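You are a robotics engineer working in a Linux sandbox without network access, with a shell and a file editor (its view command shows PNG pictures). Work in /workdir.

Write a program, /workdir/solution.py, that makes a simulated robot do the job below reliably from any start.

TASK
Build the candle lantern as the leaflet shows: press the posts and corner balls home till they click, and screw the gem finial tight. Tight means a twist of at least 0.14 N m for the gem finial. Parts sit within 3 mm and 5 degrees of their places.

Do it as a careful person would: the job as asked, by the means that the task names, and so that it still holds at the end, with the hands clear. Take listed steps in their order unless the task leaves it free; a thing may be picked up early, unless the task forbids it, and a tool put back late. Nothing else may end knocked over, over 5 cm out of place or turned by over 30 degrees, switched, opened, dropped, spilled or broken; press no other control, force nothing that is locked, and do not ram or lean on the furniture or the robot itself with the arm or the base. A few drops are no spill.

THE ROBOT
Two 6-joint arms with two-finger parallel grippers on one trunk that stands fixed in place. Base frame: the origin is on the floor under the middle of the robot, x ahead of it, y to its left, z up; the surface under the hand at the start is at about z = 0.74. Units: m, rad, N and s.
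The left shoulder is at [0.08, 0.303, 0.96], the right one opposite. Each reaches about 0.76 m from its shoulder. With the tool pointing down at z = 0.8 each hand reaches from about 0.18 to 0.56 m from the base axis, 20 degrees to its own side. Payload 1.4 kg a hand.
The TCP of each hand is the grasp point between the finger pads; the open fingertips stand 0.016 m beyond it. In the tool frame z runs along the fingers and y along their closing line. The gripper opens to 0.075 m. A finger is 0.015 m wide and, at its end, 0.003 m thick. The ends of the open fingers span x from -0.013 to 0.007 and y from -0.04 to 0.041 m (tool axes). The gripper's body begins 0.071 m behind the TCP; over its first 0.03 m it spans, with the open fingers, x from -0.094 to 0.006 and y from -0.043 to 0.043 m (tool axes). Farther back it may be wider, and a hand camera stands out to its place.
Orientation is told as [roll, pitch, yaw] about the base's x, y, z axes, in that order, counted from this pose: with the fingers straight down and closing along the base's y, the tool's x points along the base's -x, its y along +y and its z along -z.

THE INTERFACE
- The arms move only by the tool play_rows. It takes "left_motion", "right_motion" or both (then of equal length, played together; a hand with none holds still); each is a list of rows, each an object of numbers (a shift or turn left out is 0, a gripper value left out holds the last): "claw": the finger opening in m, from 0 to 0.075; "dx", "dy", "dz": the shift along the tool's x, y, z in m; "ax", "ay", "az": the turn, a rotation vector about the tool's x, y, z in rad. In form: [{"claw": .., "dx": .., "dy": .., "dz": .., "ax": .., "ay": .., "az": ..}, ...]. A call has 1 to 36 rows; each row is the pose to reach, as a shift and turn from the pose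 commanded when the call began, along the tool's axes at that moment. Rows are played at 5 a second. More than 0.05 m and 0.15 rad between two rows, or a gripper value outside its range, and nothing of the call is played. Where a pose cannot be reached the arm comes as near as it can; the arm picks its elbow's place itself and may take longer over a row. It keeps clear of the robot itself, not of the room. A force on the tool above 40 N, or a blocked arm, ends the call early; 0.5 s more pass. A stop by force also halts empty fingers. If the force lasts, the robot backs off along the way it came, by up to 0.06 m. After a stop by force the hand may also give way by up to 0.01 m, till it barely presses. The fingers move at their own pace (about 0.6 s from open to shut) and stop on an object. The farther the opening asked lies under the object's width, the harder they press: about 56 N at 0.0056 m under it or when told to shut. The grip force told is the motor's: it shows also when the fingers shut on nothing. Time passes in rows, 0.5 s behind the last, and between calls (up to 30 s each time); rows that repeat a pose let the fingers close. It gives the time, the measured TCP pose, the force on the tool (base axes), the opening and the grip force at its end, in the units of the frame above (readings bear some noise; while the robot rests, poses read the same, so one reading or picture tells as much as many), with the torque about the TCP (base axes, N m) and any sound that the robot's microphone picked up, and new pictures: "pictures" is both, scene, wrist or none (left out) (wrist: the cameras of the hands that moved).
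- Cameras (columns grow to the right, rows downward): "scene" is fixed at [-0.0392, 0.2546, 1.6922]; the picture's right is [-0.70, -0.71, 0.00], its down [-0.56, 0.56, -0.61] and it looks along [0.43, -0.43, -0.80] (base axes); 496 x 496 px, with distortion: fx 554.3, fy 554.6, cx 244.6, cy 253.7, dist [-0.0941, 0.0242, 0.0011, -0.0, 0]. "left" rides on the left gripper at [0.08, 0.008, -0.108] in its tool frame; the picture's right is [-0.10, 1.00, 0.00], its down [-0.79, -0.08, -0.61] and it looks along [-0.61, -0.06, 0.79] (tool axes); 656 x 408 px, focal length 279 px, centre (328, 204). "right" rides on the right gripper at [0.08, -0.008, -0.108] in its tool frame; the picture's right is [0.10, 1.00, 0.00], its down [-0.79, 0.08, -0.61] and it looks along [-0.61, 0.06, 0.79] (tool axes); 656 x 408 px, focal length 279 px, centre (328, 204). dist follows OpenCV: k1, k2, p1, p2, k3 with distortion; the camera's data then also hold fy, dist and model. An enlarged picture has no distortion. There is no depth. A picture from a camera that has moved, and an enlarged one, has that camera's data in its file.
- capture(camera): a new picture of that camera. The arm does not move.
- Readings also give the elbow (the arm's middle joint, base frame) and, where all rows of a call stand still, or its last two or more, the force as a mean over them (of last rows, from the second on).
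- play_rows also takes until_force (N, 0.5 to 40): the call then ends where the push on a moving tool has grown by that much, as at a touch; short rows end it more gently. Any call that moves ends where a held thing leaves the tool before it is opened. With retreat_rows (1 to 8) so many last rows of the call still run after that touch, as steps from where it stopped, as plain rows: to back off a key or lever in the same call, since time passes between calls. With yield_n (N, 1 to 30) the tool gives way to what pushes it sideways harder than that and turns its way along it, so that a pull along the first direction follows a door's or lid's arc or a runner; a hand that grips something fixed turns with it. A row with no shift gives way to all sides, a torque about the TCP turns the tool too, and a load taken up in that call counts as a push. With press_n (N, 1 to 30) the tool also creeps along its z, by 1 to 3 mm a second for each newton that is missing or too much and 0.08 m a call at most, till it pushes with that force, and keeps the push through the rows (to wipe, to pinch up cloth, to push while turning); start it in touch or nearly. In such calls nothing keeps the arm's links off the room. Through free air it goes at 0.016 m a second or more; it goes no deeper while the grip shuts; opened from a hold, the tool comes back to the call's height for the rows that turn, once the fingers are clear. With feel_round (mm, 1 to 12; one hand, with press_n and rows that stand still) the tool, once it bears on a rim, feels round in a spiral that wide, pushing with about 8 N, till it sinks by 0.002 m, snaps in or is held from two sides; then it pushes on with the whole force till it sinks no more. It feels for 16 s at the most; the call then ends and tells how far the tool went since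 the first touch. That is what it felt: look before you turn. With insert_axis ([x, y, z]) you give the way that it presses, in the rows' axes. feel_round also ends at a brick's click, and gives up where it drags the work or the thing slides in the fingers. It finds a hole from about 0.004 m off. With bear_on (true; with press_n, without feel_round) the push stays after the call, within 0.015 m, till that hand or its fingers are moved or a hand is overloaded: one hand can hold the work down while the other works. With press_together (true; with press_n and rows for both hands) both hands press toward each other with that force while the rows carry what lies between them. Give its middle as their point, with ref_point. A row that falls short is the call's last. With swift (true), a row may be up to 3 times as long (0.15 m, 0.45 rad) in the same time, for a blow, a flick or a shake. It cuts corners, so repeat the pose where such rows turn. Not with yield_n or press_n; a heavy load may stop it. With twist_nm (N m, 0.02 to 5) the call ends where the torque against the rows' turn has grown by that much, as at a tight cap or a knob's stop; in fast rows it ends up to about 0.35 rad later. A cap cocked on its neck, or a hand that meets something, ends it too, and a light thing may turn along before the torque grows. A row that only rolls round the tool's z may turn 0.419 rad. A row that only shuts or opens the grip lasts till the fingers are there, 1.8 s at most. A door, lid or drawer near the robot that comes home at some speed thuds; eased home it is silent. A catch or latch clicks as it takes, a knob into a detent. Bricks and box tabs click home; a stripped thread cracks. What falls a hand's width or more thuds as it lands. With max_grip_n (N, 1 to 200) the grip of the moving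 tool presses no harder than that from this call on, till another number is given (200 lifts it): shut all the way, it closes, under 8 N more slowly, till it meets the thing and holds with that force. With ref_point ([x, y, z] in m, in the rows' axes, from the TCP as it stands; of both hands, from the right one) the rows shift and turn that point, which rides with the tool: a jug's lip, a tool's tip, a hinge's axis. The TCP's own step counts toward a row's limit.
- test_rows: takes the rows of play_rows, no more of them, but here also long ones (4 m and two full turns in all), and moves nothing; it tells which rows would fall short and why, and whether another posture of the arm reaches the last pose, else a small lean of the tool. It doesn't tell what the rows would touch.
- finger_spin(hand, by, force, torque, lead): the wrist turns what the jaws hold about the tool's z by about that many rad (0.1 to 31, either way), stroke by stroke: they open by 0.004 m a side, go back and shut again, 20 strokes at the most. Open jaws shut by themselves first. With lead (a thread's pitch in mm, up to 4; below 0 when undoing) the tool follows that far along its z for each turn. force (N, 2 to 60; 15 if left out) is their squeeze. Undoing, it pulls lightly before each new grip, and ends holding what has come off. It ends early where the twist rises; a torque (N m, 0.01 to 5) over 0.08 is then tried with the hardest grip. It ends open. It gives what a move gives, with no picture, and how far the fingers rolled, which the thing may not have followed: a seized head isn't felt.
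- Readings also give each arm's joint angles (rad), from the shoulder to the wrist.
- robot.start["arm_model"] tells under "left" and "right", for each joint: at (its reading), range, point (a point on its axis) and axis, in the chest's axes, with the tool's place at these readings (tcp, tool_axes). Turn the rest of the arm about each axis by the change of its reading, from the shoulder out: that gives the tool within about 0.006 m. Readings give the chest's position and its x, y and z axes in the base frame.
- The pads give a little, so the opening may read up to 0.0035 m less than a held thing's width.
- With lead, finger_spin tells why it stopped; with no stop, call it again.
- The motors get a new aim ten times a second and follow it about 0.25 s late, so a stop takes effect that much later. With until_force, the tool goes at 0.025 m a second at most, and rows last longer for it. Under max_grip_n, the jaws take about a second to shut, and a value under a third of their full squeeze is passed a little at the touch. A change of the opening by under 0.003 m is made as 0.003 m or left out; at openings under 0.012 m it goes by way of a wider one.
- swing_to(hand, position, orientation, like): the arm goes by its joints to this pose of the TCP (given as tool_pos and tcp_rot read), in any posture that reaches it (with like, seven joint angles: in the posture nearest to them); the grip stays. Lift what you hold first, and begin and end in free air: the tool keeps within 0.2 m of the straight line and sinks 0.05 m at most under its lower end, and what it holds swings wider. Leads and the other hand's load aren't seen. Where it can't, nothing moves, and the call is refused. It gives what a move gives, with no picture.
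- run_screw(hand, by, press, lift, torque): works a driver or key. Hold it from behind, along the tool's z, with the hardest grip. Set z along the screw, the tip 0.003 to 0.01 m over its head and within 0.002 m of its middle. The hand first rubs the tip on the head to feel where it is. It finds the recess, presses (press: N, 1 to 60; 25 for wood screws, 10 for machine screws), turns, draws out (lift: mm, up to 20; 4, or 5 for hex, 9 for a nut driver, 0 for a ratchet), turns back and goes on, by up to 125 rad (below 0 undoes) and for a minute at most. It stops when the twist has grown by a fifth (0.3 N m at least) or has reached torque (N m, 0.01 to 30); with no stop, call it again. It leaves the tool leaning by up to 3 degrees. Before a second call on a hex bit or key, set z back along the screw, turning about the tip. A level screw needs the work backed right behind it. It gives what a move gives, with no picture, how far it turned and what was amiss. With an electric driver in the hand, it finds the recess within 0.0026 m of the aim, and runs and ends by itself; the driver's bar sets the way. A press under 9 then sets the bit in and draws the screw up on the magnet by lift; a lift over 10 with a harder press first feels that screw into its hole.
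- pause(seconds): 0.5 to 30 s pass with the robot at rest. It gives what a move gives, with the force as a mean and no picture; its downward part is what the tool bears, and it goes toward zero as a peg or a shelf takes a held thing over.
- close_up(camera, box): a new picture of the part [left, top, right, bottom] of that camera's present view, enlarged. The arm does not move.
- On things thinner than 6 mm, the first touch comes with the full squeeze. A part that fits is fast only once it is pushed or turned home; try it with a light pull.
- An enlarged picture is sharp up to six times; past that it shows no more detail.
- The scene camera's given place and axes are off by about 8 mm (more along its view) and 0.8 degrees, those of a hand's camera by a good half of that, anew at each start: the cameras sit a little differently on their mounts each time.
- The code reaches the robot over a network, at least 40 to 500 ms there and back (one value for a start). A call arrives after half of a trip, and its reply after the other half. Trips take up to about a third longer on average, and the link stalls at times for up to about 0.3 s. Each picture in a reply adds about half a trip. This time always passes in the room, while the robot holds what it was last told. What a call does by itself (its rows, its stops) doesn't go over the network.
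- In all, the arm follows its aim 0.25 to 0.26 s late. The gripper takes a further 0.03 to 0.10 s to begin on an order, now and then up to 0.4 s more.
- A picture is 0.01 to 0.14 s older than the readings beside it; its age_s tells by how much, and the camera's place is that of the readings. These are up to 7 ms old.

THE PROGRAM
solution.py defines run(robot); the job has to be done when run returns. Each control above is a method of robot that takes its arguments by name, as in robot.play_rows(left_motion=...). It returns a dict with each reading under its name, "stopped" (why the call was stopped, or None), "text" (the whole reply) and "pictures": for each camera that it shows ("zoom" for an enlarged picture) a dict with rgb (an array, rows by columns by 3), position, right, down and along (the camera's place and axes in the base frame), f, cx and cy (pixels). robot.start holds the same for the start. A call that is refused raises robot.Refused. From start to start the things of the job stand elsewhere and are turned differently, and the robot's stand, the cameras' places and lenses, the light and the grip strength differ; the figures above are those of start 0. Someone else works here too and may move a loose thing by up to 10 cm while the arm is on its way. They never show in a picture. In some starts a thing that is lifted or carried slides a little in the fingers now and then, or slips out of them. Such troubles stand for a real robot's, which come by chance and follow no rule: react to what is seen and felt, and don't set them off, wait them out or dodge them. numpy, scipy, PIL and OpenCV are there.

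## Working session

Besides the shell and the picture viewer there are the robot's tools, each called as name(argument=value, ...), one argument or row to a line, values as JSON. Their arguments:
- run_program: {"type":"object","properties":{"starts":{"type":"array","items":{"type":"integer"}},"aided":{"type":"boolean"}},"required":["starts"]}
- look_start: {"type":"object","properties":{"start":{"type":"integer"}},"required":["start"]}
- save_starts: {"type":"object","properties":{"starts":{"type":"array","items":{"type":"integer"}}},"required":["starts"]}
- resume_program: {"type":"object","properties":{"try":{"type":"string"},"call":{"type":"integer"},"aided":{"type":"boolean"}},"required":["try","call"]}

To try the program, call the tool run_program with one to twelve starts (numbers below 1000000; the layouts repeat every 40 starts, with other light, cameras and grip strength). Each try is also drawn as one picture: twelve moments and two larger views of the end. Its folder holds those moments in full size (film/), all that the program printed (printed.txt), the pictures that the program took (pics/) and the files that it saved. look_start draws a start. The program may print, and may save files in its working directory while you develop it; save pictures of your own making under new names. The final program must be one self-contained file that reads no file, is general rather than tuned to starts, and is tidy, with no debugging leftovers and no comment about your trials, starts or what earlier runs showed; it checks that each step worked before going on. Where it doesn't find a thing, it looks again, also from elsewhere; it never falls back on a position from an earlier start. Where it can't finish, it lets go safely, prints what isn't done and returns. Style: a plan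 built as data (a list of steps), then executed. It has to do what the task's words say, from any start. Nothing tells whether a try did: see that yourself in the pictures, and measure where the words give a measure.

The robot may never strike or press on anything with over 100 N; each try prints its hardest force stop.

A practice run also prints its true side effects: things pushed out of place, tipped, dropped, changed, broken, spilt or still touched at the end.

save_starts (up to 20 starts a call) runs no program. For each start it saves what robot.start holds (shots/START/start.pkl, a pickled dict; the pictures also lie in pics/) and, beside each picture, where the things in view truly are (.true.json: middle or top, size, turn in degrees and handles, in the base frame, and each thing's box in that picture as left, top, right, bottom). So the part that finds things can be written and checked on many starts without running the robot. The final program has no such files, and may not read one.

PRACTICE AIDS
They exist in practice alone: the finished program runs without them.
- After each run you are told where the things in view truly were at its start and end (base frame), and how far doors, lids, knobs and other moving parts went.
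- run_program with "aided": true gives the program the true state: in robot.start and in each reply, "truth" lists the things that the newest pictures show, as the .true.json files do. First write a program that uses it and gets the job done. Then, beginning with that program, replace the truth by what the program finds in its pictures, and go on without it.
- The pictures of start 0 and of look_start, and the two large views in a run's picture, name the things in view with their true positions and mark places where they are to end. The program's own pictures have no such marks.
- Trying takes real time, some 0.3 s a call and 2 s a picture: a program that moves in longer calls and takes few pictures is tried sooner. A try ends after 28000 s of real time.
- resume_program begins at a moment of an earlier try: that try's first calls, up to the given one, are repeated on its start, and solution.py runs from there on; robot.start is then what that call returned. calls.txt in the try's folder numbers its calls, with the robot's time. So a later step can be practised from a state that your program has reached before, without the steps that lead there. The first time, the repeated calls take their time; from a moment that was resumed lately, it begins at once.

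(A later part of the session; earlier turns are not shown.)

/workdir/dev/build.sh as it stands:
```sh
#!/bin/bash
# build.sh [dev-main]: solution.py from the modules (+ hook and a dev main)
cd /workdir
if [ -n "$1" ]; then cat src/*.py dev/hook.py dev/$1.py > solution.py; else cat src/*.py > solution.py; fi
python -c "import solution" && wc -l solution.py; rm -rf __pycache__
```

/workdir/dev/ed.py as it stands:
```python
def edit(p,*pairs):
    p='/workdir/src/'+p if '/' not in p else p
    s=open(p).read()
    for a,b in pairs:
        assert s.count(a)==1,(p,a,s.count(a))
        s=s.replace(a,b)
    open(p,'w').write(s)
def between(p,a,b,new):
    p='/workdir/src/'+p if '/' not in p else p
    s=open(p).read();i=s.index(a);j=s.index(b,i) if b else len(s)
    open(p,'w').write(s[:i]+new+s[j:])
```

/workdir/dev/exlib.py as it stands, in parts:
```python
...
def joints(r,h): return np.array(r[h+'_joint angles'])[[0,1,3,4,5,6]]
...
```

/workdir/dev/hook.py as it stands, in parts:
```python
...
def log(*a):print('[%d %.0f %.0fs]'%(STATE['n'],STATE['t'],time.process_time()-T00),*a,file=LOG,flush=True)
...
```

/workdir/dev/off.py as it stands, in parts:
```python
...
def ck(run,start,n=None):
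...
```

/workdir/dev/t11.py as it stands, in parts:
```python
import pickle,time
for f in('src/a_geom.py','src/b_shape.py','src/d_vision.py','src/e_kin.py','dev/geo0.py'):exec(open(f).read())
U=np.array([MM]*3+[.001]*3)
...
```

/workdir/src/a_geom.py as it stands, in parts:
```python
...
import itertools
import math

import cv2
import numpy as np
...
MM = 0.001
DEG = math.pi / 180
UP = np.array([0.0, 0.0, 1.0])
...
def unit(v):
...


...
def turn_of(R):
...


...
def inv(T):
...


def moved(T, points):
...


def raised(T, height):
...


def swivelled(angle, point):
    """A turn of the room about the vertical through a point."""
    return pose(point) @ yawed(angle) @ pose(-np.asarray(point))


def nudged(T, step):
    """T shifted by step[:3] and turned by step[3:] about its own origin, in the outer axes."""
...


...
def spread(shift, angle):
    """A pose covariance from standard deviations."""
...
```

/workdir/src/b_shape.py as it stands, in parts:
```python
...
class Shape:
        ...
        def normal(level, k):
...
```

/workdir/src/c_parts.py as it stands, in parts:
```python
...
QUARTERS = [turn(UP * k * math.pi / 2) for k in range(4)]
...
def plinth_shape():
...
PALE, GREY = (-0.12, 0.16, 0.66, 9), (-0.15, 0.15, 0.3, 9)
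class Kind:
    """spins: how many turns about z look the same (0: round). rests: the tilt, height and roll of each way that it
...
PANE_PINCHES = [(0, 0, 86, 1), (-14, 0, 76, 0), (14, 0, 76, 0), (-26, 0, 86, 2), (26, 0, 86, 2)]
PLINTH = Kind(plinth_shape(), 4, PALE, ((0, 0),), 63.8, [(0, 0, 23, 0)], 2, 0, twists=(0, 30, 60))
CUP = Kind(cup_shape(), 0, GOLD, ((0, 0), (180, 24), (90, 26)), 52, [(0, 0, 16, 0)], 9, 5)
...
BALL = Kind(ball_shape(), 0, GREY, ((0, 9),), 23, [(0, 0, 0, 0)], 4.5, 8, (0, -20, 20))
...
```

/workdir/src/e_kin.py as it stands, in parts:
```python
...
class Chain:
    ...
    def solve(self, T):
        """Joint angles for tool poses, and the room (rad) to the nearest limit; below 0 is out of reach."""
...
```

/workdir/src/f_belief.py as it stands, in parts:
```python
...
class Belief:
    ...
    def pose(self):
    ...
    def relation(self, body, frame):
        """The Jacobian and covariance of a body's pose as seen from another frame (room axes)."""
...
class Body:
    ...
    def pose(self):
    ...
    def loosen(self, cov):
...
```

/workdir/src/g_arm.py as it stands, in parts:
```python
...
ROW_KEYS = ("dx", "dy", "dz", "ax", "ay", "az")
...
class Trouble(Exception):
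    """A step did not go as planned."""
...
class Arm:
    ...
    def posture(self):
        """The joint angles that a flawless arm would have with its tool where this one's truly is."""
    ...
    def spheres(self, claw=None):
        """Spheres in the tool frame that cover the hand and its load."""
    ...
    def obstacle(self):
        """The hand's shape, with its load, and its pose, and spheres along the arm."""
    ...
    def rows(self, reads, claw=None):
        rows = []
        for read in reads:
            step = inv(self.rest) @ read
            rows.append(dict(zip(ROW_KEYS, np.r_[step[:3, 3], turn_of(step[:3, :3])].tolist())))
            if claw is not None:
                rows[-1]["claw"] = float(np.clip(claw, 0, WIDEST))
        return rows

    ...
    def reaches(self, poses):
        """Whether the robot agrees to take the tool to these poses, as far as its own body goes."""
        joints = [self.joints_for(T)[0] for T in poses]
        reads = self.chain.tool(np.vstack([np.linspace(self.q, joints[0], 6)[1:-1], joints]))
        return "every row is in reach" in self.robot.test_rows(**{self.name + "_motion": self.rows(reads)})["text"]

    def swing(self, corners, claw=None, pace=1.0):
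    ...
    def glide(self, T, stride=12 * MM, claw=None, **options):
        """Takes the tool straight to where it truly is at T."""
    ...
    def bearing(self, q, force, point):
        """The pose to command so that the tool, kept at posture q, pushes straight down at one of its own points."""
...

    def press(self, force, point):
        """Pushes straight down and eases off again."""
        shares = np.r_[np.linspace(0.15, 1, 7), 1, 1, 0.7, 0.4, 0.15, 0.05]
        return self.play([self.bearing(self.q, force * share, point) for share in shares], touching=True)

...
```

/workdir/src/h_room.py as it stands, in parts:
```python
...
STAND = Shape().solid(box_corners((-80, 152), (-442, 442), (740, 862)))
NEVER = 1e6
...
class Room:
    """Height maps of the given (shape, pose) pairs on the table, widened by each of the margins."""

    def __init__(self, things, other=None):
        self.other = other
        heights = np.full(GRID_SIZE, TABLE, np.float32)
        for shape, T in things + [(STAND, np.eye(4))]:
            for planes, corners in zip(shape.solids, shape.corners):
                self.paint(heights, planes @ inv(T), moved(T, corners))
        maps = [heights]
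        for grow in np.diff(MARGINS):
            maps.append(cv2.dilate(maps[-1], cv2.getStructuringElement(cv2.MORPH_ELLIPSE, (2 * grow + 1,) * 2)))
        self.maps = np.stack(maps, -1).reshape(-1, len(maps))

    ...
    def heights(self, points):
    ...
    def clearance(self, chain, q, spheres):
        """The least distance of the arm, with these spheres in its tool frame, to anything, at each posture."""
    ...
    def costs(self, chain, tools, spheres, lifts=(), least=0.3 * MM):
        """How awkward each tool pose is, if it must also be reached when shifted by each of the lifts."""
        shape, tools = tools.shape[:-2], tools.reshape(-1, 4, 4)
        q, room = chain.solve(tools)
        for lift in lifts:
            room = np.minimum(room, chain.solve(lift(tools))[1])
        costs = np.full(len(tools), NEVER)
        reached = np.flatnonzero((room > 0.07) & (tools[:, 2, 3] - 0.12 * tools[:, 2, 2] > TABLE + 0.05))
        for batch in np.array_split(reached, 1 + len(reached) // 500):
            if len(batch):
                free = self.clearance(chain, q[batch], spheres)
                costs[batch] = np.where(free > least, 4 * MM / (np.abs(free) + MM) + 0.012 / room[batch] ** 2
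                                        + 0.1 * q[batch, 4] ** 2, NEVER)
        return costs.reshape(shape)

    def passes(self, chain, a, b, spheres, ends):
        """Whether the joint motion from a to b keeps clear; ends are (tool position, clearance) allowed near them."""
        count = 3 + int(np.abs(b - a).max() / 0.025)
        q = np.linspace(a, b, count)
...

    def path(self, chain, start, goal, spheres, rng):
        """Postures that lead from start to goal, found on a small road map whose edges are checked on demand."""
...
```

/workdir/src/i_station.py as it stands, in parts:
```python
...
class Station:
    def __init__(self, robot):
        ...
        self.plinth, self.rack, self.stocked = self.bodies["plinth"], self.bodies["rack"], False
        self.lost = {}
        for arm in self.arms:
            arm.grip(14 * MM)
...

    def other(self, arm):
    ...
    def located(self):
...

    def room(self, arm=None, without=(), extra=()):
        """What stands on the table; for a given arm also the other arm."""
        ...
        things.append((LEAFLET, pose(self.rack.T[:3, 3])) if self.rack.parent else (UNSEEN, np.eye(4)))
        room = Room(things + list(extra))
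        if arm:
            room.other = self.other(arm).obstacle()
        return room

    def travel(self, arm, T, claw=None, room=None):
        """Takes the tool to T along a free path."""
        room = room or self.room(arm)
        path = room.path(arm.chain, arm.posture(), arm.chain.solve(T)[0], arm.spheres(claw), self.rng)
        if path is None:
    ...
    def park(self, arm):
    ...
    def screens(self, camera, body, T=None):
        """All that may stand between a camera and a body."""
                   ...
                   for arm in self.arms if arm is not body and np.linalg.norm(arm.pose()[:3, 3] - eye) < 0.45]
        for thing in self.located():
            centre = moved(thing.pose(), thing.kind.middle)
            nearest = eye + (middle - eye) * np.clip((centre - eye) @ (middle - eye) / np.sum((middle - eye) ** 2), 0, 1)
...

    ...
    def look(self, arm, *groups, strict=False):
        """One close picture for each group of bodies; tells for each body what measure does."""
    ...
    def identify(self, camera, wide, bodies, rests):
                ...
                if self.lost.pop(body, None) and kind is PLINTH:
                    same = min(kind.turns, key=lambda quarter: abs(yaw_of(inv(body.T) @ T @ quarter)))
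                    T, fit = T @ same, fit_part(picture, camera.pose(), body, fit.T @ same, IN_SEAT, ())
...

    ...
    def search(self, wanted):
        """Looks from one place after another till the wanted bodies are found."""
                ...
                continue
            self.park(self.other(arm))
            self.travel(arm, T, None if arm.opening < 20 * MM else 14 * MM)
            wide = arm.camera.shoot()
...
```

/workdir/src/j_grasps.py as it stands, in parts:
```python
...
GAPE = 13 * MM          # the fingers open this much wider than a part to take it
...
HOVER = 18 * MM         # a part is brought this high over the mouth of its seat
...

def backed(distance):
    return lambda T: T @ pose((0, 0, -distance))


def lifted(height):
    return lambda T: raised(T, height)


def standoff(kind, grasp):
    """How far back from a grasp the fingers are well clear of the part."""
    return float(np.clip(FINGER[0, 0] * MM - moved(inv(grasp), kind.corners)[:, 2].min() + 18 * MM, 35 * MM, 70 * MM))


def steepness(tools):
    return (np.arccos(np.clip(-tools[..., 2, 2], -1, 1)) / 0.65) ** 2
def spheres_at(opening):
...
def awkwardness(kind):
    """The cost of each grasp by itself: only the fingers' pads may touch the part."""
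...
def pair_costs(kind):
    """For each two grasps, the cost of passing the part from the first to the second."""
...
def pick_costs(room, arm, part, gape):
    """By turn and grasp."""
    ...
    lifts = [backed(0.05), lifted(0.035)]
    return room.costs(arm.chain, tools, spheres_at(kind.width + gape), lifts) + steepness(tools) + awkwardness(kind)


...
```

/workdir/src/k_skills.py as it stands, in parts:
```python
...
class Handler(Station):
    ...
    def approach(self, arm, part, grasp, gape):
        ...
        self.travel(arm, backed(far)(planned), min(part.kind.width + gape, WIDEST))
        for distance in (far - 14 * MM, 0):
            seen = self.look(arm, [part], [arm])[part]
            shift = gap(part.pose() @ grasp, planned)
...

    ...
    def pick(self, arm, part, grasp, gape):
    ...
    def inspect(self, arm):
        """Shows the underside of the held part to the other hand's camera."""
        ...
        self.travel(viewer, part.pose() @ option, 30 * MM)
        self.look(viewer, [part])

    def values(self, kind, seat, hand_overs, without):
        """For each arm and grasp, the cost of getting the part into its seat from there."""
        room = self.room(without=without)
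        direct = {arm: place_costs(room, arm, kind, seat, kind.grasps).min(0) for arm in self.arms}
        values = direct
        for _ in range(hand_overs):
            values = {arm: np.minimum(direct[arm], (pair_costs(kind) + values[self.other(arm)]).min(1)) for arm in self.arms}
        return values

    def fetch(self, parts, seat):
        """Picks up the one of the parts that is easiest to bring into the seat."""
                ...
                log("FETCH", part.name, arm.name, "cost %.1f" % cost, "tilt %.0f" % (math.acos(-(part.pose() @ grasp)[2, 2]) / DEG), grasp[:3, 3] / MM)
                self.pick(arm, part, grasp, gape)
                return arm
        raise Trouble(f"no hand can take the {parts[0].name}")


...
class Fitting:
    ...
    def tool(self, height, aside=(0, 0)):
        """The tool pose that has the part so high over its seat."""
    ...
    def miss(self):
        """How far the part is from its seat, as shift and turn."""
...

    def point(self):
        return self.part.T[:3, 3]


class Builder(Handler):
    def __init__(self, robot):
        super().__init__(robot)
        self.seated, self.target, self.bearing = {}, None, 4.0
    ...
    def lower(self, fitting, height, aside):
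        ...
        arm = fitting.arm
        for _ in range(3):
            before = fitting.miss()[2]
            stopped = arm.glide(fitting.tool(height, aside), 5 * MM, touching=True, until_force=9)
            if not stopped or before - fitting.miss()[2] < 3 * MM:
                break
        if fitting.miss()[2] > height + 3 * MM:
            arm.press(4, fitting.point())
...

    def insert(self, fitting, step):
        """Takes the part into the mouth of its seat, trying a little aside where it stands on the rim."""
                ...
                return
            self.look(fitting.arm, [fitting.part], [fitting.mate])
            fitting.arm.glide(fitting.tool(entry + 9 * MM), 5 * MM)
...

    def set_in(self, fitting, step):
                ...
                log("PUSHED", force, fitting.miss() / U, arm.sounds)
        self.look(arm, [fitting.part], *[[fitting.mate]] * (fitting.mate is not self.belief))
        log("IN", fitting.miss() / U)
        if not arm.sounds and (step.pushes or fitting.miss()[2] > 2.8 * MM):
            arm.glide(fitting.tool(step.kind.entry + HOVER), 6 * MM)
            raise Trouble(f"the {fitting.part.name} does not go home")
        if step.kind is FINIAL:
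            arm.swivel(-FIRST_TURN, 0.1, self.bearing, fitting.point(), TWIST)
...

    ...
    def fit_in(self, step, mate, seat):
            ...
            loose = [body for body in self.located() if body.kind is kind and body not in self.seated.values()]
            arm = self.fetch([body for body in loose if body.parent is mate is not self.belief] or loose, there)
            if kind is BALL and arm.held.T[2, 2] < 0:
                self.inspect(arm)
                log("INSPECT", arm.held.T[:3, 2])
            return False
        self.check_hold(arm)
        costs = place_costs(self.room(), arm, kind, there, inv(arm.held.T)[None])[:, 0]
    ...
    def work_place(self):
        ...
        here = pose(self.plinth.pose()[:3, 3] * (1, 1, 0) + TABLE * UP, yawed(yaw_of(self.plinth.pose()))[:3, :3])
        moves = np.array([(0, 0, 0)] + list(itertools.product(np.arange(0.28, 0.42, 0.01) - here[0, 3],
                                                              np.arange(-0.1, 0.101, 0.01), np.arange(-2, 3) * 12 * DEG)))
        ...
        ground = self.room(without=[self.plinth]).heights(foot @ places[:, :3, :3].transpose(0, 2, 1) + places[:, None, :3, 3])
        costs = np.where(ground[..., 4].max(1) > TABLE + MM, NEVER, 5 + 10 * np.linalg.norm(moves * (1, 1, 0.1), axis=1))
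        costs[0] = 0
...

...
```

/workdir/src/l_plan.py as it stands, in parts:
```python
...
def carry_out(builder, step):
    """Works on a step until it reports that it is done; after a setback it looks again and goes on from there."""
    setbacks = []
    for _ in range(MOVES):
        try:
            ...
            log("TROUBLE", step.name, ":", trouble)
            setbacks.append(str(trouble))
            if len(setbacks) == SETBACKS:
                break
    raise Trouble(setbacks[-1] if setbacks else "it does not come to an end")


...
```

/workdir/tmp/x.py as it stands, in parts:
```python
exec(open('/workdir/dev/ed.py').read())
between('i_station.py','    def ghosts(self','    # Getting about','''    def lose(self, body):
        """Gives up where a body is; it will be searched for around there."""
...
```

```bash
cd /workdir; cat > tmp/p1.py <<'E'
exec(open('/workdir/dev/off.py').read())
S=ck(23,3,905);arm=S.arms[0];room=S.room(arm)
q=arm.posture();print(q,arm.chain.solve(arm.pose())[1],arm.pose())
sp=arm.spheres(39*MM)
print(room.clearance(arm.chain,q[None],sp))
for h in(0.005,.01,.02,.04,.07):
    qq,r=arm.chain.solve(raised(arm.pose(),h));print(h,r,room.clearance(arm.chain,qq[None],sp))
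f=S.bodies['finial'];print(f.pose())
k=f.kind
c=pick_costs(S.room(),arm,f,GAPE);i,j=np.unravel_index(c.argmin(),c.shape);T=backed(0.04)(f.pose()@k.turns[i]@k.grasps[j])
g=arm.chain.solve(T)[0];print(g,room.clearance(arm.chain,g[None],sp))
for n in range(3):print(room.path(arm.chain,q,g,sp,S.rng))
print(S.arms[1].pose())
E
python tmp/p1.py
```

```text
[0.58 0.3  1.59 1.04 0.01 0.05] 0.4909753704870261 [[-0.85 -0.51  0.17  0.36]
 [-0.5   0.86  0.1  -0.1 ]
 [-0.2   0.   -0.98  0.95]
 [ 0.    0.    0.    1.  ]]
[0.02]
0.005 0.47154347364444726 [0.02]
0.01 0.45201855264112756 [0.02]
0.02 0.41265858380209286 [0.02]
0.04 0.3324307847781045 [0.02]
0.07 0.2066948182408257 [0.02]
[[ 0.92 -0.4   0.    0.21]
 [ 0.4   0.92  0.   -0.46]
 [-0.   -0.    1.    0.75]
 [ 0.    0.    0.    1.  ]]
[-0.99  0.15  2.42  0.57  0.    0.96] [0.01]
None
None
None
[[-0.63 -0.78  0.01  0.23]
 [-0.78  0.63 -0.01  0.54]
 [ 0.   -0.01 -1.    1.  ]
 [ 0.    0.    0.    1.  ]]
```

```bash
cd /workdir; cp -r src tmp/src_023; cat > tmp/e.py <<'E'
exec(open('/workdir/dev/ed.py').read())
edit('a_geom.py',('import math\n','import math\nimport re\n'))
edit('c_parts.py',
 ('PLINTH = Kind(plinth_shape(), 4, PALE, ((0, 0),), 63.8, [(0, 0, 23, 0)], 2, 0, twists=(0, 30, 60))',
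  'PLINTH = Kind(plinth_shape(), 4, PALE, ((0, 0),), 63.8, [(0, 0, 23, 0)], 2, 8, twists=range(0, 360, 15))\nPLINTH.turns = PLINTH.turns[:1]     # it keeps its heading when it is moved'))
edit('i_station.py',
 ('same = min(kind.turns, key=','same = min((pose(R=R) for R in QUARTERS), key='),
 ('''        self.lost = {}
''','''        self.lost, self.aim, self.shunned = {}, None, []
'''),
 ('''        room = Room(things + list(extra))
        if arm:
            room.other = self.other(arm).obstacle()
        return room

    def travel(self, arm, T, claw=None, room=None):
        """Takes the tool to T along a free path."""
        room = room or self.room(arm)
        path = room.path(''','''        return Room(things, arm and self.other(arm).obstacle(), self.shunned)

    def travel(self, arm, T, claw=None):
        """Takes the tool to T along a free path."""
        self.aim = arm.chain, T
        path = self.room(arm).path('''),
 ('def room(self, arm=None, without=(), extra=()):','def room(self, arm=None, without=()):'),
 ('''        for thing in self.located():
            centre =''','''        screens.append((STAND, np.eye(4), 0))
        for thing in self.located():
            centre ='''))
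edit('h_room.py',
 ('''widened by each of the margins."""

    def __init__(self, things, other=None):
        self.other = other
''','''widened by each of the margins. other is the
    second arm; shunned are (chain, tool pose) pairs that have not worked."""

    def __init__(self, things, other=None, shunned=()):
        self.other, self.shunned = other, shunned
'''),
 ('''        return costs.reshape(shape)
''','''        for T in (T for owner, T in self.shunned if owner is chain):
            apart = np.linalg.norm(tools[:, :3, 3] - T[:3, 3], axis=1)
            costs += 3 * np.exp(-(apart / 0.2) ** 2 - (3 - (tools[:, :3, :3] * T[:3, :3]).sum((1, 2))) / 0.3)
        return costs.reshape(shape)

    def blind(self, eyes, targets):
        """Whether something stands in the view from each eye to its target."""
        points = eyes[..., None, :] + (targets - eyes)[..., None, :] * np.linspace(0.1, 0.7, 5)[:, None]
        return (self.heights(points)[..., 1] > points[..., 2]).any(-1)
'''))
between('h_room.py','    def passes(',None,'''    def risk(self, chain, a, b, spheres, ends):
        """What it costs that the joint motion from a to b comes near things. The ends of the whole way are given as
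        (tool position, clearance): close to them, less is asked."""
        q = np.linspace(a, b, 3 + int(np.abs(b - a).max() / 0.025))
        at, free = chain.tool(q)[:, :3, 3], self.clearance(chain, q, spheres)
        wanted, needed = (np.minimum(most, np.min([there + slope * np.linalg.norm(at - end, axis=1) for end, there in ends],
                                                  axis=0) - 1.5 * MM) for slope, most in ((0.2, 19 * MM), (0.01, 6 * MM)))
        return NEVER if (free < needed).any() else 200 * max(0, (wanted - free).max())

    def path(self, chain, start, goal, spheres, rng):
        """Postures that lead from start to goal, found on a small road map whose edges are checked on demand."""
        nodes = np.array([start, goal])
        tools = chain.tool(nodes)
        ends = list(zip(tools[:, :3, 3], self.clearance(chain, nodes, spheres)))
        for T, q in zip(tools, nodes):
            inward = unit((chain.base - T[:3, 3]) * [1, 1, 0])
            above = [raised(T, h) for h in (0.02, 0.04, 0.07, 0.1, 0.14, 0.18, 0.23)] + [backed(0.04)(T)]
            above += [nudged(T, np.r_[UP * rng.uniform(0.02, 0.3) + inward * rng.uniform(-0.07, 0.15) + rng.normal(0, 0.025, 3),
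                                      np.cross(UP, inward) * rng.uniform(0, 0.5)]) for _ in range(24)]
            postures, room = chain.solve(np.array(above))
            nodes = np.vstack([nodes, postures[room > 0.03], [[q[0], 0.1, 1.3, 1.1, 0, 0], [q[0], 0.1, 1.4, 1.3, 0, q[5]]]])
        nodes = np.vstack([nodes[:2], nodes[2:][self.clearance(chain, nodes[2:], spheres) > 0]])
        at = chain.tool(nodes)[:, :3, 3]
        lengths = np.linalg.norm(at[:, None] - at, axis=-1) + 0.15 * np.linalg.norm(nodes[:, None] - nodes, axis=-1) + 0.04
        checked = np.eye(len(nodes), dtype=bool)
        while True:
            usable = lengths if checked.sum() < len(nodes) + 400 else np.where(checked, lengths, NEVER)
            distance, before = dijkstra(usable, indices=0, return_predecessors=True)
            if distance[1] > NEVER / 2:
                return None
            route = [1]
            while route[0]:
                route.insert(0, before[route[0]])
            edge = next((edge for edge in zip(route, route[1:]) if not checked[edge]), None)
            if edge is None:
                return list(nodes[route[1:]])
            lengths[edge] += self.risk(chain, *nodes[list(edge)], spheres, ends)
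            checked[edge] = True
''')
edit('j_grasps.py',('''def backed(distance):
    return lambda T: T @ pose((0, 0, -distance))


def lifted(height):
    return lambda T: raised(T, height)


''',''),
 ('''    return room.costs(arm.chain, tools, spheres_at(kind.width + gape), lifts) + steepness(tools) + awkwardness(kind)
''','''    blind = room.blind((backed(0.03)(tools) @ arm.camera.T)[..., :3, 3], tools[..., :3, 3])
    return room.costs(arm.chain, tools, spheres_at(kind.width + gape), lifts) + steepness(tools) + awkwardness(kind) + 4 * blind
'''))
edit('a_geom.py',('''def swivelled(''','''def lifted(height):
    return lambda T: raised(T, height)


def backed(distance):
    """Takes tool poses back along their own z."""
    return lambda T: T @ pose((0, 0, -distance))


def swivelled('''))
edit('g_arm.py',
 ('''        rows = []
        for read in reads:
            step = inv(self.rest) @ read
            rows.append(dict(zip(ROW_KEYS, np.r_[step[:3, 3], turn_of(step[:3, :3])].tolist())))
''','''        rows, vector = [], np.zeros(3)
        for read in reads:
            step = inv(self.rest) @ read
            short = turn_of(step[:3, :3])
            vector = min(short, short - 2 * math.pi * unit(short), key=lambda way: np.linalg.norm(way - vector))
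            rows.append(dict(zip(ROW_KEYS, np.r_[step[:3, 3], vector].tolist())))
'''),
 ('''        reads = self.chain.tool(np.vstack([np.linspace(self.q, joints[0], 6)[1:-1], joints]))
        return "every row is in reach" in self.robot.test_rows(**{self.name + "_motion": self.rows(reads)})["text"]
''','''        way = np.linspace(self.q, joints[0], 3 + int(np.abs(joints[0] - self.q).max() / 0.35))[1:-1]
        text = self.robot.test_rows(**{self.name + "_motion": self.rows(self.chain.tool(np.vstack([way, joints])))})["text"]
        short = re.search(r"fall short: row ([\\d, ]+)", text)
        return not short or max(map(int, re.findall(r"\\d+", short[1]))) <= len(way)
'''),
 ('''    def press(self, force, point):''','''    def give(self, point):
        """How far one of the tool's own points yields upwards, in m per N."""
        return moved(self.read, point)[2] - moved(self.bearing(self.q, 1.0, point), point)[2]

    def press(self, force, point):'''))
edit('k_skills.py',
 ('''        for distance in (far - 14 * MM, 0):
''','''        if part.parent is self.rack:
            self.look(arm, [self.rack])
        for distance in (far - 14 * MM, 0):
'''),
 ('''        self.look(viewer, [part])

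''','''        self.look(viewer, [part])
        if self.unsure(part):
            raise Trouble(f"the hole of the {part.name} does not show")

    def unsure(self, ball):
        """Whether it is still open which way the hole of a held ball points."""
        across = ball.pose()[:3, :2]
        return np.trace(across.T @ self.belief.relation(ball, ball.parent)[1][3:, 3:] @ across) > (4 * DEG) ** 2

'''),
 ('''    def point(self):
        return self.part.T[:3, 3]
''','''    def point(self):
        return self.part.T[:3, 3]

    def sights(self):
        """The groups of bodies to look at, to see how the part stands to its seat."""
        return [[body] for body in (self.part, self.mate) if isinstance(body, Body)]
'''),
 ('''        for _ in range(3):
            before = fitting.miss()[2]
            stopped = arm.glide(fitting.tool(height, aside), 5 * MM, touching=True, until_force=9)
            if not stopped or before - fitting.miss()[2] < 3 * MM:
                break
''','''        for _ in range(20):
            before = fitting.miss()[2]
            goal = max(height, before - np.clip(12 * arm.give(fitting.point()), 10 * MM, 24 * MM))
            arm.glide(fitting.tool(goal, aside), 5 * MM, touching=True)
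            if goal == height or before - fitting.miss()[2] < 3 * MM:
                break
'''),
 ('self.look(fitting.arm, [fitting.part], [fitting.mate])','self.look(fitting.arm, *fitting.sights())'),
 ('self.look(arm, [fitting.part], *[[fitting.mate]] * (fitting.mate is not self.belief))','self.look(arm, *fitting.sights())'),
 ('''            arm.glide(fitting.tool(step.kind.entry + HOVER), 6 * MM)
''','''            arm.glide(fitting.tool(step.kind.entry + HOVER), 6 * MM)
            fitting.part.loosen(spread(0, 8 * DEG) if step.kind is BALL else fitting.part.play)
'''),
 ('''            arm = self.fetch([body for body in loose if body.parent is mate is not self.belief] or loose, there)
            if kind is BALL and arm.held.T[2, 2] < 0:
                self.inspect(arm)
                log("INSPECT", arm.held.T[:3, 2])
            return False
''','''            self.fetch([body for body in loose if body.parent is mate is not self.belief] or loose, there)
            return False
'''),
 ('''        self.park(self.other(arm))
        for k in np.argsort(costs)''','''        if kind is BALL and self.unsure(arm.held):
            self.inspect(arm)
            log("INSPECT", arm.held.T[:3, 2])
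            return False
        self.park(self.other(arm))
        for k in np.argsort(costs)'''),
 ('''                self.pick(arm, part, grasp, gape)
                return arm
''','''                return self.pick(arm, part, grasp, gape)
'''),
 ('np.arange(0.28, 0.42, 0.01)','np.arange(0.31, 0.42, 0.01)'),
 ('5 + 10 * np.linalg.norm(moves * (1, 1, 0.1), axis=1)','5 + 25 * np.linalg.norm(moves * (1, 1, 0.1), axis=1)'),
)
edit('l_plan.py',('''    setbacks = []
''','''    setbacks, builder.shunned = [], []
'''),('''            setbacks.append(str(trouble))
''','''            setbacks.append(str(trouble))
            builder.shunned += [builder.aim] if builder.aim else []
'''))
E
python tmp/e.py; cat > tmp/p1.py <<'E'
exec(open('/workdir/dev/off.py').read())
S=ck(23,3,905);S.shunned=[];arm=S.arms[0];room=S.room(arm)
q=arm.posture();sp=arm.spheres(39*MM)
f=S.bodies['finial'];k=f.kind
c=pick_costs(S.room(),arm,f,GAPE);i,j=np.unravel_index(c.argmin(),c.shape);T=backed(0.04)(f.pose()@k.turns[i]@k.grasps[j])
g=arm.chain.solve(T)[0];print(c.min(),g,room.clearance(arm.chain,g[None],sp))
for n in range(3):
    t=time.time();p=room.path(arm.chain,q,g,sp,S.rng);print(time.time()-t,arm.chain.tool(np.array(p))[:,:3,3].tolist())
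g=np.array([-0.99,0.15,2.42,0.57,0,0.96])
for n in range(3):
    t=time.time();p=room.path(arm.chain,q,g,sp,S.rng);print(time.time()-t,p and np.round(arm.chain.tool(np.array(p))[:,:3,3],2).tolist())
print(arm.give(np.zeros(3)))
t=time.time();print((awkwardness(PLINTH)<NEVER).sum(),time.time()-t);pair_costs(PLINTH);print(time.time()-t)
for s in (1,2,3,4,5,6):
    S=ck(23,s,4 if 0 else None) 
    print(s,S.plinth.pose()[:3,3])
E
python tmp/p1.py
```

```text
1.014029923771602 [-0.99  0.15  2.42  0.57  0.    0.96] [0.01]
0.37196850776672363 [[0.35591737059663164, -0.1043208626679987, 0.9665621028205007], [0.21010325932114554, -0.4617708062074616, 0.8770561002974494], [0.21010325932114554, -0.4617708062074616, 0.8070561002974493]]
0.4304161071777344 [[0.35591737059663164, -0.1043208626679987, 0.9665621028205007], [0.21010325932114554, -0.4617708062074616, 0.8770561002974494], [0.21010325932114554, -0.4617708062074616, 0.8070561002974493]]
0.35756778717041016 [[0.35591737059663164, -0.1043208626679987, 0.9665621028205007], [0.31994626755590083, -0.4970991867841762, 0.8894890056757158], [0.21010325932114554, -0.4617708062074616, 0.8070561002974493]]
0.36734914779663086 [[0.36, -0.1, 0.97], [0.21, -0.46, 0.88], [0.21, -0.46, 0.81]]
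0.45859456062316895 [[0.36, -0.1, 0.97], [0.21, -0.46, 0.88], [0.21, -0.46, 0.81]]
0.3240549564361572 [[0.38, -0.11, 1.04], [0.21, -0.46, 0.81]]
0.0024205343029154447
24 0.2720952033996582
0.2911701202392578
1 [ 0.4  -0.21  0.74]Traceback (most recent call last):
  File "/workdir/tmp/p1.py", line 16, in <module>
    print(s,S.plinth.pose()[:3,3])
            ~~~~~~~~~~~~~^^
  File "/workdir/src/f_belief.py", line 70, in pose
    return self.parent.pose() @ self.T
           ^^^^^^^^^^^^^^^^
AttributeError: 'NoneType' object has no attribute 'pose'
```

```bash
cd /workdir; cat > tmp/e.py <<'E'
exec(open('/workdir/dev/ed.py').read())
edit('h_room.py',('''        for T, q in zip(tools, nodes):
''','''        if not self.risk(chain, start, goal, spheres, ends):
            return [goal]
        for T, q in zip(tools, nodes):
'''))
E
python tmp/e.py; dev/build.sh m2
```

```text
2226 solution.py
```

run_program(
  starts=[0,2,4,5,6,7],
)

```text
start 0: the program ran to its end; ended at 2275 s after 1711 calls; force stops 0; side effects: lantern ball0 on the floor; lantern ball3 on the floor; picture: runs/024_start0/film.png
truly, at the start (base frame, m): lantern plinth middle [0.487, -0.206, 0.753], turned -164.0 degrees; mirror pane middle [0.289, 0.076, 0.797], turned -88.0 degrees; lattice pane middle [0.357, 0.078, 0.797], turned -88.0 degrees; lattice pane middle [0.425, 0.081, 0.797], turned -88.0 degrees; lattice pane middle [0.493, 0.084, 0.797], turned -88.0 degrees; candle cup middle [0.275, -0.359, 0.76], turned 64.0 degrees; battery candle middle [0.289, -0.499, 0.781], turned -176.0 degrees; top frame middle [0.437, -0.395, 0.759], turned -15.0 degrees; lantern roof middle [0.483, -0.562, 0.774], turned -90.0 degrees; grooved post middle [0.296,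 -0.044, 0.808], turned -88.0 degrees; grooved post middle [0.364, -0.041, 0.808], turned -88.0 degrees; grooved post middle [0.432, -0.038, 0.808], turned -88.0 degrees; grooved post middle [0.5, -0.035, 0.808], turned -88.0 degrees; gem finial middle [0.298, -0.585, 0.76], turned -90.0 degrees; corner ball middle [0.246, -0.549, 0.751], turned 23.0 degrees; corner ball middle [0.358, -0.52, 0.758], turned 5.0 degrees
truly, at the end (base frame, m): lantern plinth middle [0.381, -0.224, 0.753], turned -153.0 degrees; mirror pane middle [0.426, -0.202, 0.809], turned 117.0 degrees; lattice pane middle [0.359, -0.179, 0.809], turned -153.0 degrees; lattice pane middle [0.404, -0.268, 0.809], turned -153.0 degrees; candle cup middle [0.381, -0.224, 0.772], turned 32.0 degrees; battery candle middle [0.381, -0.225, 0.797], turned -126.0 degrees; top frame middle [0.381, -0.223, 0.871], turned 27.0 degrees; lantern roof middle [0.483, -0.562, 0.774], turned -90.0 degrees; grooved post middle [0.403, -0.157, 0.808], turned 117.0 degrees; grooved post middle [0.448, -0.246, 0.808], turned 117.0 degrees; grooved post middle [0.314, -0.202, 0.808], turned -64.0 degrees; grooved post middle [0.359, -0.291, 0.808], turned -62.0 degrees; gem finial middle [0.298, -0.585, 0.76], turned -90.0 degrees; corner ball middle [0.404, -0.152, 0.885], turned -106.0 degrees; corner ball middle [0.452, -0.246, 0.885], turned 131.0 degrees; roof board middle [0.408, -0.48, 0.758], turned -90.0 degrees
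STOP near left ball the fingers did not get hold of the ball 4
calls 1711 done 14 670 pane 3 does not go home; 720 pane 3 does not go home; 894 fingers did not get hold of ball 4; 915 hole of ball 2 does not show; 969 ball 4 is not where it should be; 1045 cannot find ball 4; 1126 cannot find ball 4; 1200 cannot find ball 4; 1276 cannot find ball 4; 1360 cannot find ball 4; 1440 cannot find ball 4; 1526 cannot find ball 4; 1609 cannot find ball 4; 1687 cannot find ball 4; 1696

start 2: the program ran to its end; ended at 3673 s after 2490 calls; force stops 0; side effects: none; picture: runs/024_start2/film.png
truly, at the start (base frame, m): lantern plinth middle [0.4, -0.069, 0.753], turned -82.0 degrees; mirror pane middle [0.326, 0.182, 0.797], turned -88.0 degrees; lattice pane middle [0.394, 0.184, 0.797], turned -88.0 degrees; lattice pane middle [0.462, 0.186, 0.797], turned -88.0 degrees; lattice pane middle [0.53, 0.188, 0.797], turned -88.0 degrees; candle cup middle [0.343, -0.502, 0.76], turned 61.0 degrees; battery candle middle [0.478, -0.48, 0.781], turned -25.0 degrees; top frame middle [0.48, -0.285, 0.759], turned 88.0 degrees; lantern roof middle [0.564, -0.488, 0.774], turned 5.0 degrees; grooved post middle [0.331, 0.062, 0.808], turned -88.0 degrees; grooved post middle [0.399, 0.064, 0.808], turned -88.0 degrees; grooved post middle [0.467, 0.066, 0.808], turned -88.0 degrees; grooved post middle [0.535, 0.068, 0.808], turned -88.0 degrees; gem finial middle [0.314, -0.419, 0.76], turned -87.0 degrees; corner ball middle [0.507, -0.398, 0.758], turned 72.0 degrees; corner ball middle [0.266, -0.358, 0.75], turned 103.0 degrees
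truly, at the end (base frame, m): lantern plinth middle [0.323, -0.079, 0.753], turned -71.0 degrees; mirror pane middle [0.371, -0.063, 0.809], turned -71.0 degrees; lattice pane middle [0.307, -0.032, 0.809], turned 19.0 degrees; candle cup middle [0.324, -0.079, 0.772], turned -24.0 degrees; battery candle middle [0.325, -0.079, 0.797], turned -139.0 degrees; top frame middle [0.324, -0.079, 0.871], turned 109.0 degrees; lantern roof middle [0.564, -0.488, 0.774], turned 5.0 degrees; grooved post middle [0.354, -0.016, 0.808], turned -71.0 degrees; grooved post middle [0.387, -0.11, 0.808], turned -72.0 degrees; grooved post middle [0.292, -0.143, 0.808], turned -161.0 degrees; gem finial middle [0.314, -0.419, 0.76], turned -87.0 degrees; corner ball middle [0.357, -0.012, 0.885], turned 106.0 degrees; corner ball middle [0.266, -0.358, 0.75], turned 103.0 degrees; corner ball middle [0.391, -0.112, 0.885], turned -108.0 degrees; corner ball middle [0.289, -0.134, 0.885], turned -122.0 degrees; roof board middle [0.461, -0.378, 0.758], turned -90.0 degrees
STOP near left ball cannot find the ball 1
calls 2490 done 14 284 post 1 does not go in; 685 mirror does not go home; 904 pane 2 does not go in; 1067 pane 2 does not go in; 1249 pane 3 does not go home; 1285 pane 3 does not go home; 1307 pane 3 does not go home; 1399 hole of ball 1 does not show; 1424 right arm did not arrive (None); 1428 ball 1 is not where it should be; 1491 cannot find ball 1; 1607 ball 1 is not where it should be; 1683 cannot find ball 1

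start 4: the program ran to its end; ended at 411 s after 341 calls; force stops 0; side effects: none; picture: runs/024_start4/film.png
truly, at the start (base frame, m): lantern plinth middle [0.511, -0.227, 0.753], turned -9.0 degrees; mirror pane middle [0.333, 0.087, 0.797], turned -90.0 degrees; lattice pane middle [0.401, 0.087, 0.797], turned -90.0 degrees; lattice pane middle [0.469, 0.088, 0.797], turned -90.0 degrees; lattice pane middle [0.537, 0.088, 0.797], turned -90.0 degrees; candle cup middle [0.319, -0.394, 0.76], turned -111.0 degrees; battery candle middle [0.294, -0.47, 0.777], turned 43.0 degrees; top frame middle [0.504, -0.415, 0.759], turned -87.0 degrees; lantern roof middle [0.541, -0.55, 0.774], turned -87.0 degrees; grooved post middle [0.335, -0.033, 0.808], turned -90.0 degrees; grooved post middle [0.403, -0.033, 0.808], turned -90.0 degrees; grooved post middle [0.471, -0.032, 0.808], turned -90.0 degrees; grooved post middle [0.539, -0.032, 0.808], turned -90.0 degrees; gem finial middle [0.464, -0.53, 0.76], turned 70.0 degrees; corner ball middle [0.472, -0.591, 0.758], turned -165.0 degrees; corner ball middle [0.272, -0.566, 0.75], turned -1.0 degrees
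truly, at the end (base frame, m): lantern plinth middle [0.385, -0.245, 0.753], turned 3.0 degrees; mirror pane middle [0.333, 0.087, 0.797], turned -90.0 degrees; lattice pane middle [0.401, 0.087, 0.797], turned -90.0 degrees; lattice pane middle [0.469, 0.088, 0.797], turned -90.0 degrees; lattice pane middle [0.537, 0.088, 0.797], turned -90.0 degrees; candle cup middle [0.384, -0.244, 0.772], turned -125.0 degrees; battery candle middle [0.384, -0.244, 0.797], turned 2.0 degrees; top frame middle [0.504, -0.415, 0.759], turned -87.0 degrees; lantern roof middle [0.541, -0.55, 0.774], turned -87.0 degrees; grooved post middle [0.438, -0.292, 0.808], turned 93.0 degrees; grooved post middle [0.332, -0.197, 0.808], turned -87.0 degrees; grooved post middle [0.432, -0.192, 0.808], turned -177.0 degrees; grooved post middle [0.539, -0.032, 0.809], turned -90.0 degrees; gem finial middle [0.464, -0.53, 0.76], turned 70.0 degrees; corner ball middle [0.472, -0.591, 0.758], turned -165.0 degrees; corner ball middle [0.272, -0.566, 0.75], turned -1.0 degrees
STOP near right post no hand can take the post 1
calls 341 done 6 162 post 1 is not where it should be; 184 post 2 lies otherwise than it seemed; 340 no hand can take post 1; 340 no hand can take post 1; 340 no hand can take post 1; 340 no hand can take post 1; 340 no hand can take post 1; 340 no hand can take post 1; 340 no hand can take post 1; 340 no hand can take post 1; 340 no hand can take post 1; 340 no hand can take post 1; 340 no hand can take post 1; 3

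start 5: the program ran to its end; ended at 1705 s after 1293 calls; force stops 0; side effects: none; picture: runs/024_start5/film.png
truly, at the start (base frame, m): lantern plinth middle [0.446, -0.132, 0.753], turned -7.0 degrees; mirror pane middle [0.227, 0.16, 0.797], turned -87.0 degrees; lattice pane middle [0.295, 0.164, 0.797], turned -87.0 degrees; lattice pane middle [0.363, 0.168, 0.797], turned -87.0 degrees; lattice pane middle [0.43, 0.172, 0.797], turned -87.0 degrees; candle cup middle [0.198, -0.252, 0.758], turned -41.0 degrees; battery candle middle [0.253, -0.375, 0.781], turned -90.0 degrees; top frame middle [0.403, -0.299, 0.759], turned -172.0 degrees; lantern roof middle [0.446, -0.46, 0.774], turned -176.0 degrees; grooved post middle [0.235, 0.04, 0.808], turned -87.0 degrees; grooved post middle [0.303, 0.044, 0.808], turned -87.0 degrees; grooved post middle [0.371, 0.048, 0.808], turned -87.0 degrees; grooved post middle [0.439, 0.052, 0.808], turned -87.0 degrees; gem finial middle [0.241, -0.446, 0.76], turned 83.0 degrees; corner ball middle [0.303, -0.437, 0.758], turned 127.0 degrees; corner ball middle [0.317, -0.504, 0.758], turned 11.0 degrees
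truly, at the end (base frame, m): lantern plinth middle [0.321, -0.084, 0.753], turned 17.0 degrees; mirror pane middle [0.369, -0.069, 0.809], turned 107.0 degrees; lattice pane middle [0.307, -0.036, 0.809], turned 17.0 degrees; lattice pane middle [0.336, -0.132, 0.809], turned -163.0 degrees; lattice pane middle [0.274, -0.099, 0.809], turned -73.0 degrees; candle cup middle [0.322, -0.083, 0.772], turned 38.0 degrees; battery candle middle [0.322, -0.083, 0.797], turned 48.0 degrees; top frame middle [0.321, -0.084, 0.871], turned -74.0 degrees; lantern roof middle [0.322, -0.084, 0.895], turned 16.0 degrees; grooved post middle [0.354, -0.021, 0.808], turned -73.0 degrees; grooved post middle [0.259, -0.051, 0.808], turned -163.0 degrees; grooved post middle [0.384, -0.117, 0.808], turned -72.0 degrees; grooved post middle [0.288, -0.146, 0.808], turned -163.0 degrees; gem finial middle [0.322, -0.084, 0.924], turned -1.0 degrees; corner ball middle [0.256, -0.048, 0.885], turned 22.0 degrees; corner ball middle [0.357, -0.018, 0.885], turned 130.0 degrees
calls 1293 done 19 550 mirror does not go home

start 6: the program ran to its end; ended at 1133 s after 828 calls; force stops 0; side effects: lantern plinth on the floor; lantern post0 on the floor; lantern pane0 on the floor; lantern post1 on the floor; lantern pane1 on the floor; lantern post2 on the floor; picture: runs/024_start6/film.png
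truly, at the start (base frame, m): lantern plinth middle [0.436, -0.208, 0.753], turned 13.0 degrees; mirror pane middle [0.341, 0.069, 0.797], turned -89.0 degrees; lattice pane middle [0.409, 0.071, 0.797], turned -89.0 degrees; lattice pane middle [0.477, 0.072, 0.797], turned -89.0 degrees; lattice pane middle [0.545, 0.073, 0.797], turned -89.0 degrees; candle cup middle [0.344, -0.387, 0.76], turned 77.0 degrees; battery candle middle [0.385, -0.463, 0.781], turned -78.0 degrees; top frame middle [0.504, -0.409, 0.759], turned 22.0 degrees; lantern roof middle [0.527, -0.634, 0.771], turned 98.0 degrees; grooved post middle [0.345, -0.051, 0.808], turned -89.0 degrees; grooved post middle [0.413, -0.049, 0.808], turned -89.0 degrees; grooved post middle [0.481, -0.048, 0.808], turned -89.0 degrees; grooved post middle [0.549, -0.047, 0.808], turned -89.0 degrees; gem finial middle [0.36, -0.549, 0.76], turned -117.0 degrees; corner ball middle [0.428, -0.601, 0.758], turned 139.0 degrees; corner ball middle [0.403, -0.53, 0.758], turned -90.0 degrees
truly, at the end (base frame, m): lattice pane middle [0.196, 0.517, 0.957], turned 52.0 degrees; top frame middle [0.504, -0.409, 0.759], turned 22.0 degrees; lantern roof middle [0.527, -0.634, 0.771], turned 98.0 degrees; gem finial middle [0.36, -0.549, 0.76], turned -117.0 degrees; corner ball middle [0.428, -0.601, 0.758], turned 139.0 degrees; corner ball middle [0.403, -0.53, 0.758], turned -90.0 degrees; corner ball middle [0.296, -0.547, 0.752], turned 173.0 degrees; corner ball middle [0.309, -0.645, 0.749], turned -137.0 degrees; roof board middle [0.458, -0.48, 0.758], turned -90.0 degrees
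STOP front lattice pane cannot find the pane 3
calls 828 done 10 513 pane 3 is not where it should be; 560 pane 3 does not go home; 603 pane 3 does not go home; 685 pane 3 does not go home; 687 pane 3 is not where it should be; 690 left arm did not arrive (None); 692 left arm did not arrive (None); 720 left arm did not arrive (None); 722 left arm did not arrive (None); 751 left arm did not arrive (None); 753 left arm did not arrive (None); 827 cannot find pane

start 7: the program ran to its end; ended at 1159 s after 1021 calls; force stops 5, the hardest at 47 N; side effects: none; picture: runs/024_start7/film.png
truly, at the start (base frame, m): lantern plinth middle [0.475, -0.226, 0.753], turned 2.0 degrees; mirror pane middle [0.318, 0.082, 0.797], turned -91.0 degrees; lattice pane middle [0.386, 0.08, 0.797], turned -91.0 degrees; lattice pane middle [0.454, 0.078, 0.797], turned -91.0 degrees; lattice pane middle [0.522, 0.077, 0.797], turned -91.0 degrees; candle cup middle [0.265, -0.408, 0.76], turned 163.0 degrees; battery candle middle [0.399, -0.539, 0.781], turned -110.0 degrees; top frame middle [0.448, -0.442, 0.759], turned -94.0 degrees; lantern roof middle [0.497, -0.657, 0.772], turned 130.0 degrees; grooved post middle [0.317, -0.038, 0.808], turned -91.0 degrees; grooved post middle [0.385, -0.04, 0.808], turned -91.0 degrees; grooved post middle [0.453, -0.042, 0.808], turned -91.0 degrees; grooved post middle [0.521, -0.043, 0.808], turned -91.0 degrees; gem finial middle [0.251, -0.587, 0.76], turned 19.0 degrees; corner ball middle [0.214, -0.476, 0.75], turned -138.0 degrees; corner ball middle [0.341, -0.54, 0.758], turned -94.0 degrees
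truly, at the end (base frame, m): lantern plinth middle [0.386, -0.235, 0.753], turned 2.0 degrees; mirror pane middle [0.436, -0.233, 0.809], turned -87.0 degrees; lattice pane middle [0.385, -0.185, 0.809], turned -178.0 degrees; lattice pane middle [0.389, -0.285, 0.809], turned -178.0 degrees; lattice pane middle [0.337, -0.237, 0.809], turned -88.0 degrees; candle cup middle [0.386, -0.234, 0.772], turned -164.0 degrees; battery candle middle [0.386, -0.234, 0.797], turned -59.0 degrees; top frame middle [0.386, -0.234, 0.871], turned -88.0 degrees; lantern roof middle [0.497, -0.657, 0.772], turned 130.0 degrees; grooved post middle [0.434, -0.183, 0.808], turned 2.0 degrees; grooved post middle [0.438, -0.283, 0.808], turned 93.0 degrees; grooved post middle [0.334, -0.187, 0.808], turned -88.0 degrees; grooved post middle [0.338, -0.287, 0.808], turned -88.0 degrees; gem finial middle [0.251, -0.587, 0.76], turned 19.0 degrees; corner ball middle [0.242, 0.101, 0.752], turned -140.0 degrees; corner ball middle [0.437, -0.179, 0.885], turned 148.0 degrees
STOP near right ball row 1 steps farther than a row can; nothing moved
While clearing the left hand: there is no place to put the ball 2 down.
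While clearing the left hand: there is no place to put the ball 2 down.
calls 1021 done 15 624 pane 3 is not where it should be; 752 ball 1 lies otherwise than it seemed; 813 hole of ball 4 does not show; 882 ball 1 is not where it should be; 967 right arm did not arrive (stopped in row 8 (; 971 right arm did not arrive (stopped in row 7 (; 975 right arm did not arrive (stopped in row 7 (; 979 right arm did not arrive (stopped in row 7 (; 983 right arm did not arrive (stopped in row 7 (
```

```bash
cd /workdir
for s in 0 2 4 5 6 7; do echo == $s; grep -h "TROUBLE\|WORK PLACE" runs/024_start$s/log.txt | sed -E 's/^\[([0-9]+) [0-9]+ [0-9]+s\]/\1/' | cut -c1-150 | head -14; done
```

```text
== 0
70 WORK PLACE [-0.1  -0.02  0.21] cost 18.1, staying 81.2
670 TROUBLE front lattice pane : the pane 3 does not go home
720 TROUBLE front lattice pane : the pane 3 does not go home
894 TROUBLE far right ball : the fingers did not get hold of the ball 4
915 TROUBLE far right ball : the hole of the ball 2 does not show
969 TROUBLE near left ball : the ball 4 is not where it should be
1045 TROUBLE near left ball : cannot find the ball 4
1126 TROUBLE near left ball : cannot find the ball 4
1200 TROUBLE near left ball : cannot find the ball 4
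1276 TROUBLE near left ball : cannot find the ball 4
1360 TROUBLE near left ball : cannot find the ball 4
1440 TROUBLE near left ball : cannot find the ball 4
1526 TROUBLE near left ball : cannot find the ball 4
1609 TROUBLE near left ball : cannot find the ball 4
== 2
61 WORK PLACE [-0.08 -0.01  0.21] cost 17.8, staying 53.4
284 TROUBLE far left post : the post 1 does not go in
685 TROUBLE mirror pane at the back : the mirror does not go home
904 TROUBLE right lattice pane : the pane 2 does not go in
1067 TROUBLE right lattice pane : the pane 2 does not go in
1249 TROUBLE front lattice pane : the pane 3 does not go home
1285 TROUBLE front lattice pane : the pane 3 does not go home
1307 TROUBLE front lattice pane : the pane 3 does not go home
1399 TROUBLE far left ball : the hole of the ball 1 does not show
1424 TROUBLE far left ball : the right arm did not arrive (None)
1428 TROUBLE far left ball : the ball 1 is not where it should be
1491 TROUBLE far left ball : cannot find the ball 1
1607 TROUBLE near left ball : the ball 1 is not where it should be
1683 TROUBLE near left ball : cannot find the ball 1
== 4
57 WORK PLACE [-0.13 -0.02  0.21] cost 12.8, staying 88.5
162 TROUBLE far left post : the post 1 is not where it should be
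184 TROUBLE far left post : the post 2 lies otherwise than it seemed
340 TROUBLE near right post : no hand can take the post 1
340 TROUBLE near right post : no hand can take the post 1
340 TROUBLE near right post : no hand can take the post 1
340 TROUBLE near right post : no hand can take the post 1
340 TROUBLE near right post : no hand can take the post 1
340 TROUBLE near right post : no hand can take the post 1
340 TROUBLE near right post : no hand can take the post 1
340 TROUBLE near right post : no hand can take the post 1
340 TROUBLE near right post : no hand can take the post 1
340 TROUBLE near right post : no hand can take the post 1
340 TROUBLE near right post : no hand can take the post 1
== 5
39 WORK PLACE [-0.12  0.04  0.42] cost 19.2, staying 79.6
550 TROUBLE mirror pane at the back : the mirror does not go home
== 6
62 WORK PLACE [-0.07 -0.01  0.  ] cost 20.1, staying 78.7
513 TROUBLE front lattice pane : the pane 3 is not where it should be
560 TROUBLE front lattice pane : the pane 3 does not go home
603 TROUBLE front lattice pane : the pane 3 does not go home
685 TROUBLE front lattice pane : the pane 3 does not go home
687 TROUBLE front lattice pane : the pane 3 is not where it should be
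690 TROUBLE front lattice pane : the left arm did not arrive (None)
692 TROUBLE front lattice pane : the left arm did not arrive (None)
720 TROUBLE front lattice pane : the left arm did not arrive (None)
722 TROUBLE front lattice pane : the left arm did not arrive (None)
751 TROUBLE front lattice pane : the left arm did not arrive (None)
753 TROUBLE front lattice pane : the left arm did not arrive (None)
827 TROUBLE front lattice pane : cannot find the pane 3
== 7
54 WORK PLACE [-0.09 -0.01  0.  ] cost 17.8, staying 79.3
624 TROUBLE front lattice pane : the pane 3 is not where it should be
752 TROUBLE far left ball : the ball 1 lies otherwise than it seemed
813 TROUBLE far right ball : the hole of the ball 4 does not show
882 TROUBLE near left ball : the ball 1 is not where it should be
967 TROUBLE near right ball : the right arm did not arrive (stopped in row 8 (right hand): the force on the tool passed its limit at 46 N (the reading
971 TROUBLE near right ball : the right arm did not arrive (stopped in row 7 (right hand): the force on the tool passed its limit at 44 N (the reading
975 TROUBLE near right ball : the right arm did not arrive (stopped in row 7 (right hand): the force on the tool passed its limit at 47 N (the reading
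979 TROUBLE near right ball : the right arm did not arrive (stopped in row 7 (right hand): the force on the tool passed its limit at 45 N (the reading
983 TROUBLE near right ball : the right arm did not arrive (stopped in row 7 (right hand): the force on the tool passed its limit at 45 N (the reading
988 TROUBLE near right ball : row 1 steps farther than a row can; nothing moved
992 TROUBLE near right ball : row 1 steps farther than a row can; nothing moved
999 TROUBLE near right ball : row 1 steps farther than a row can; nothing moved
1003 TROUBLE near right ball : row 1 steps farther than a row can; nothing moved
```

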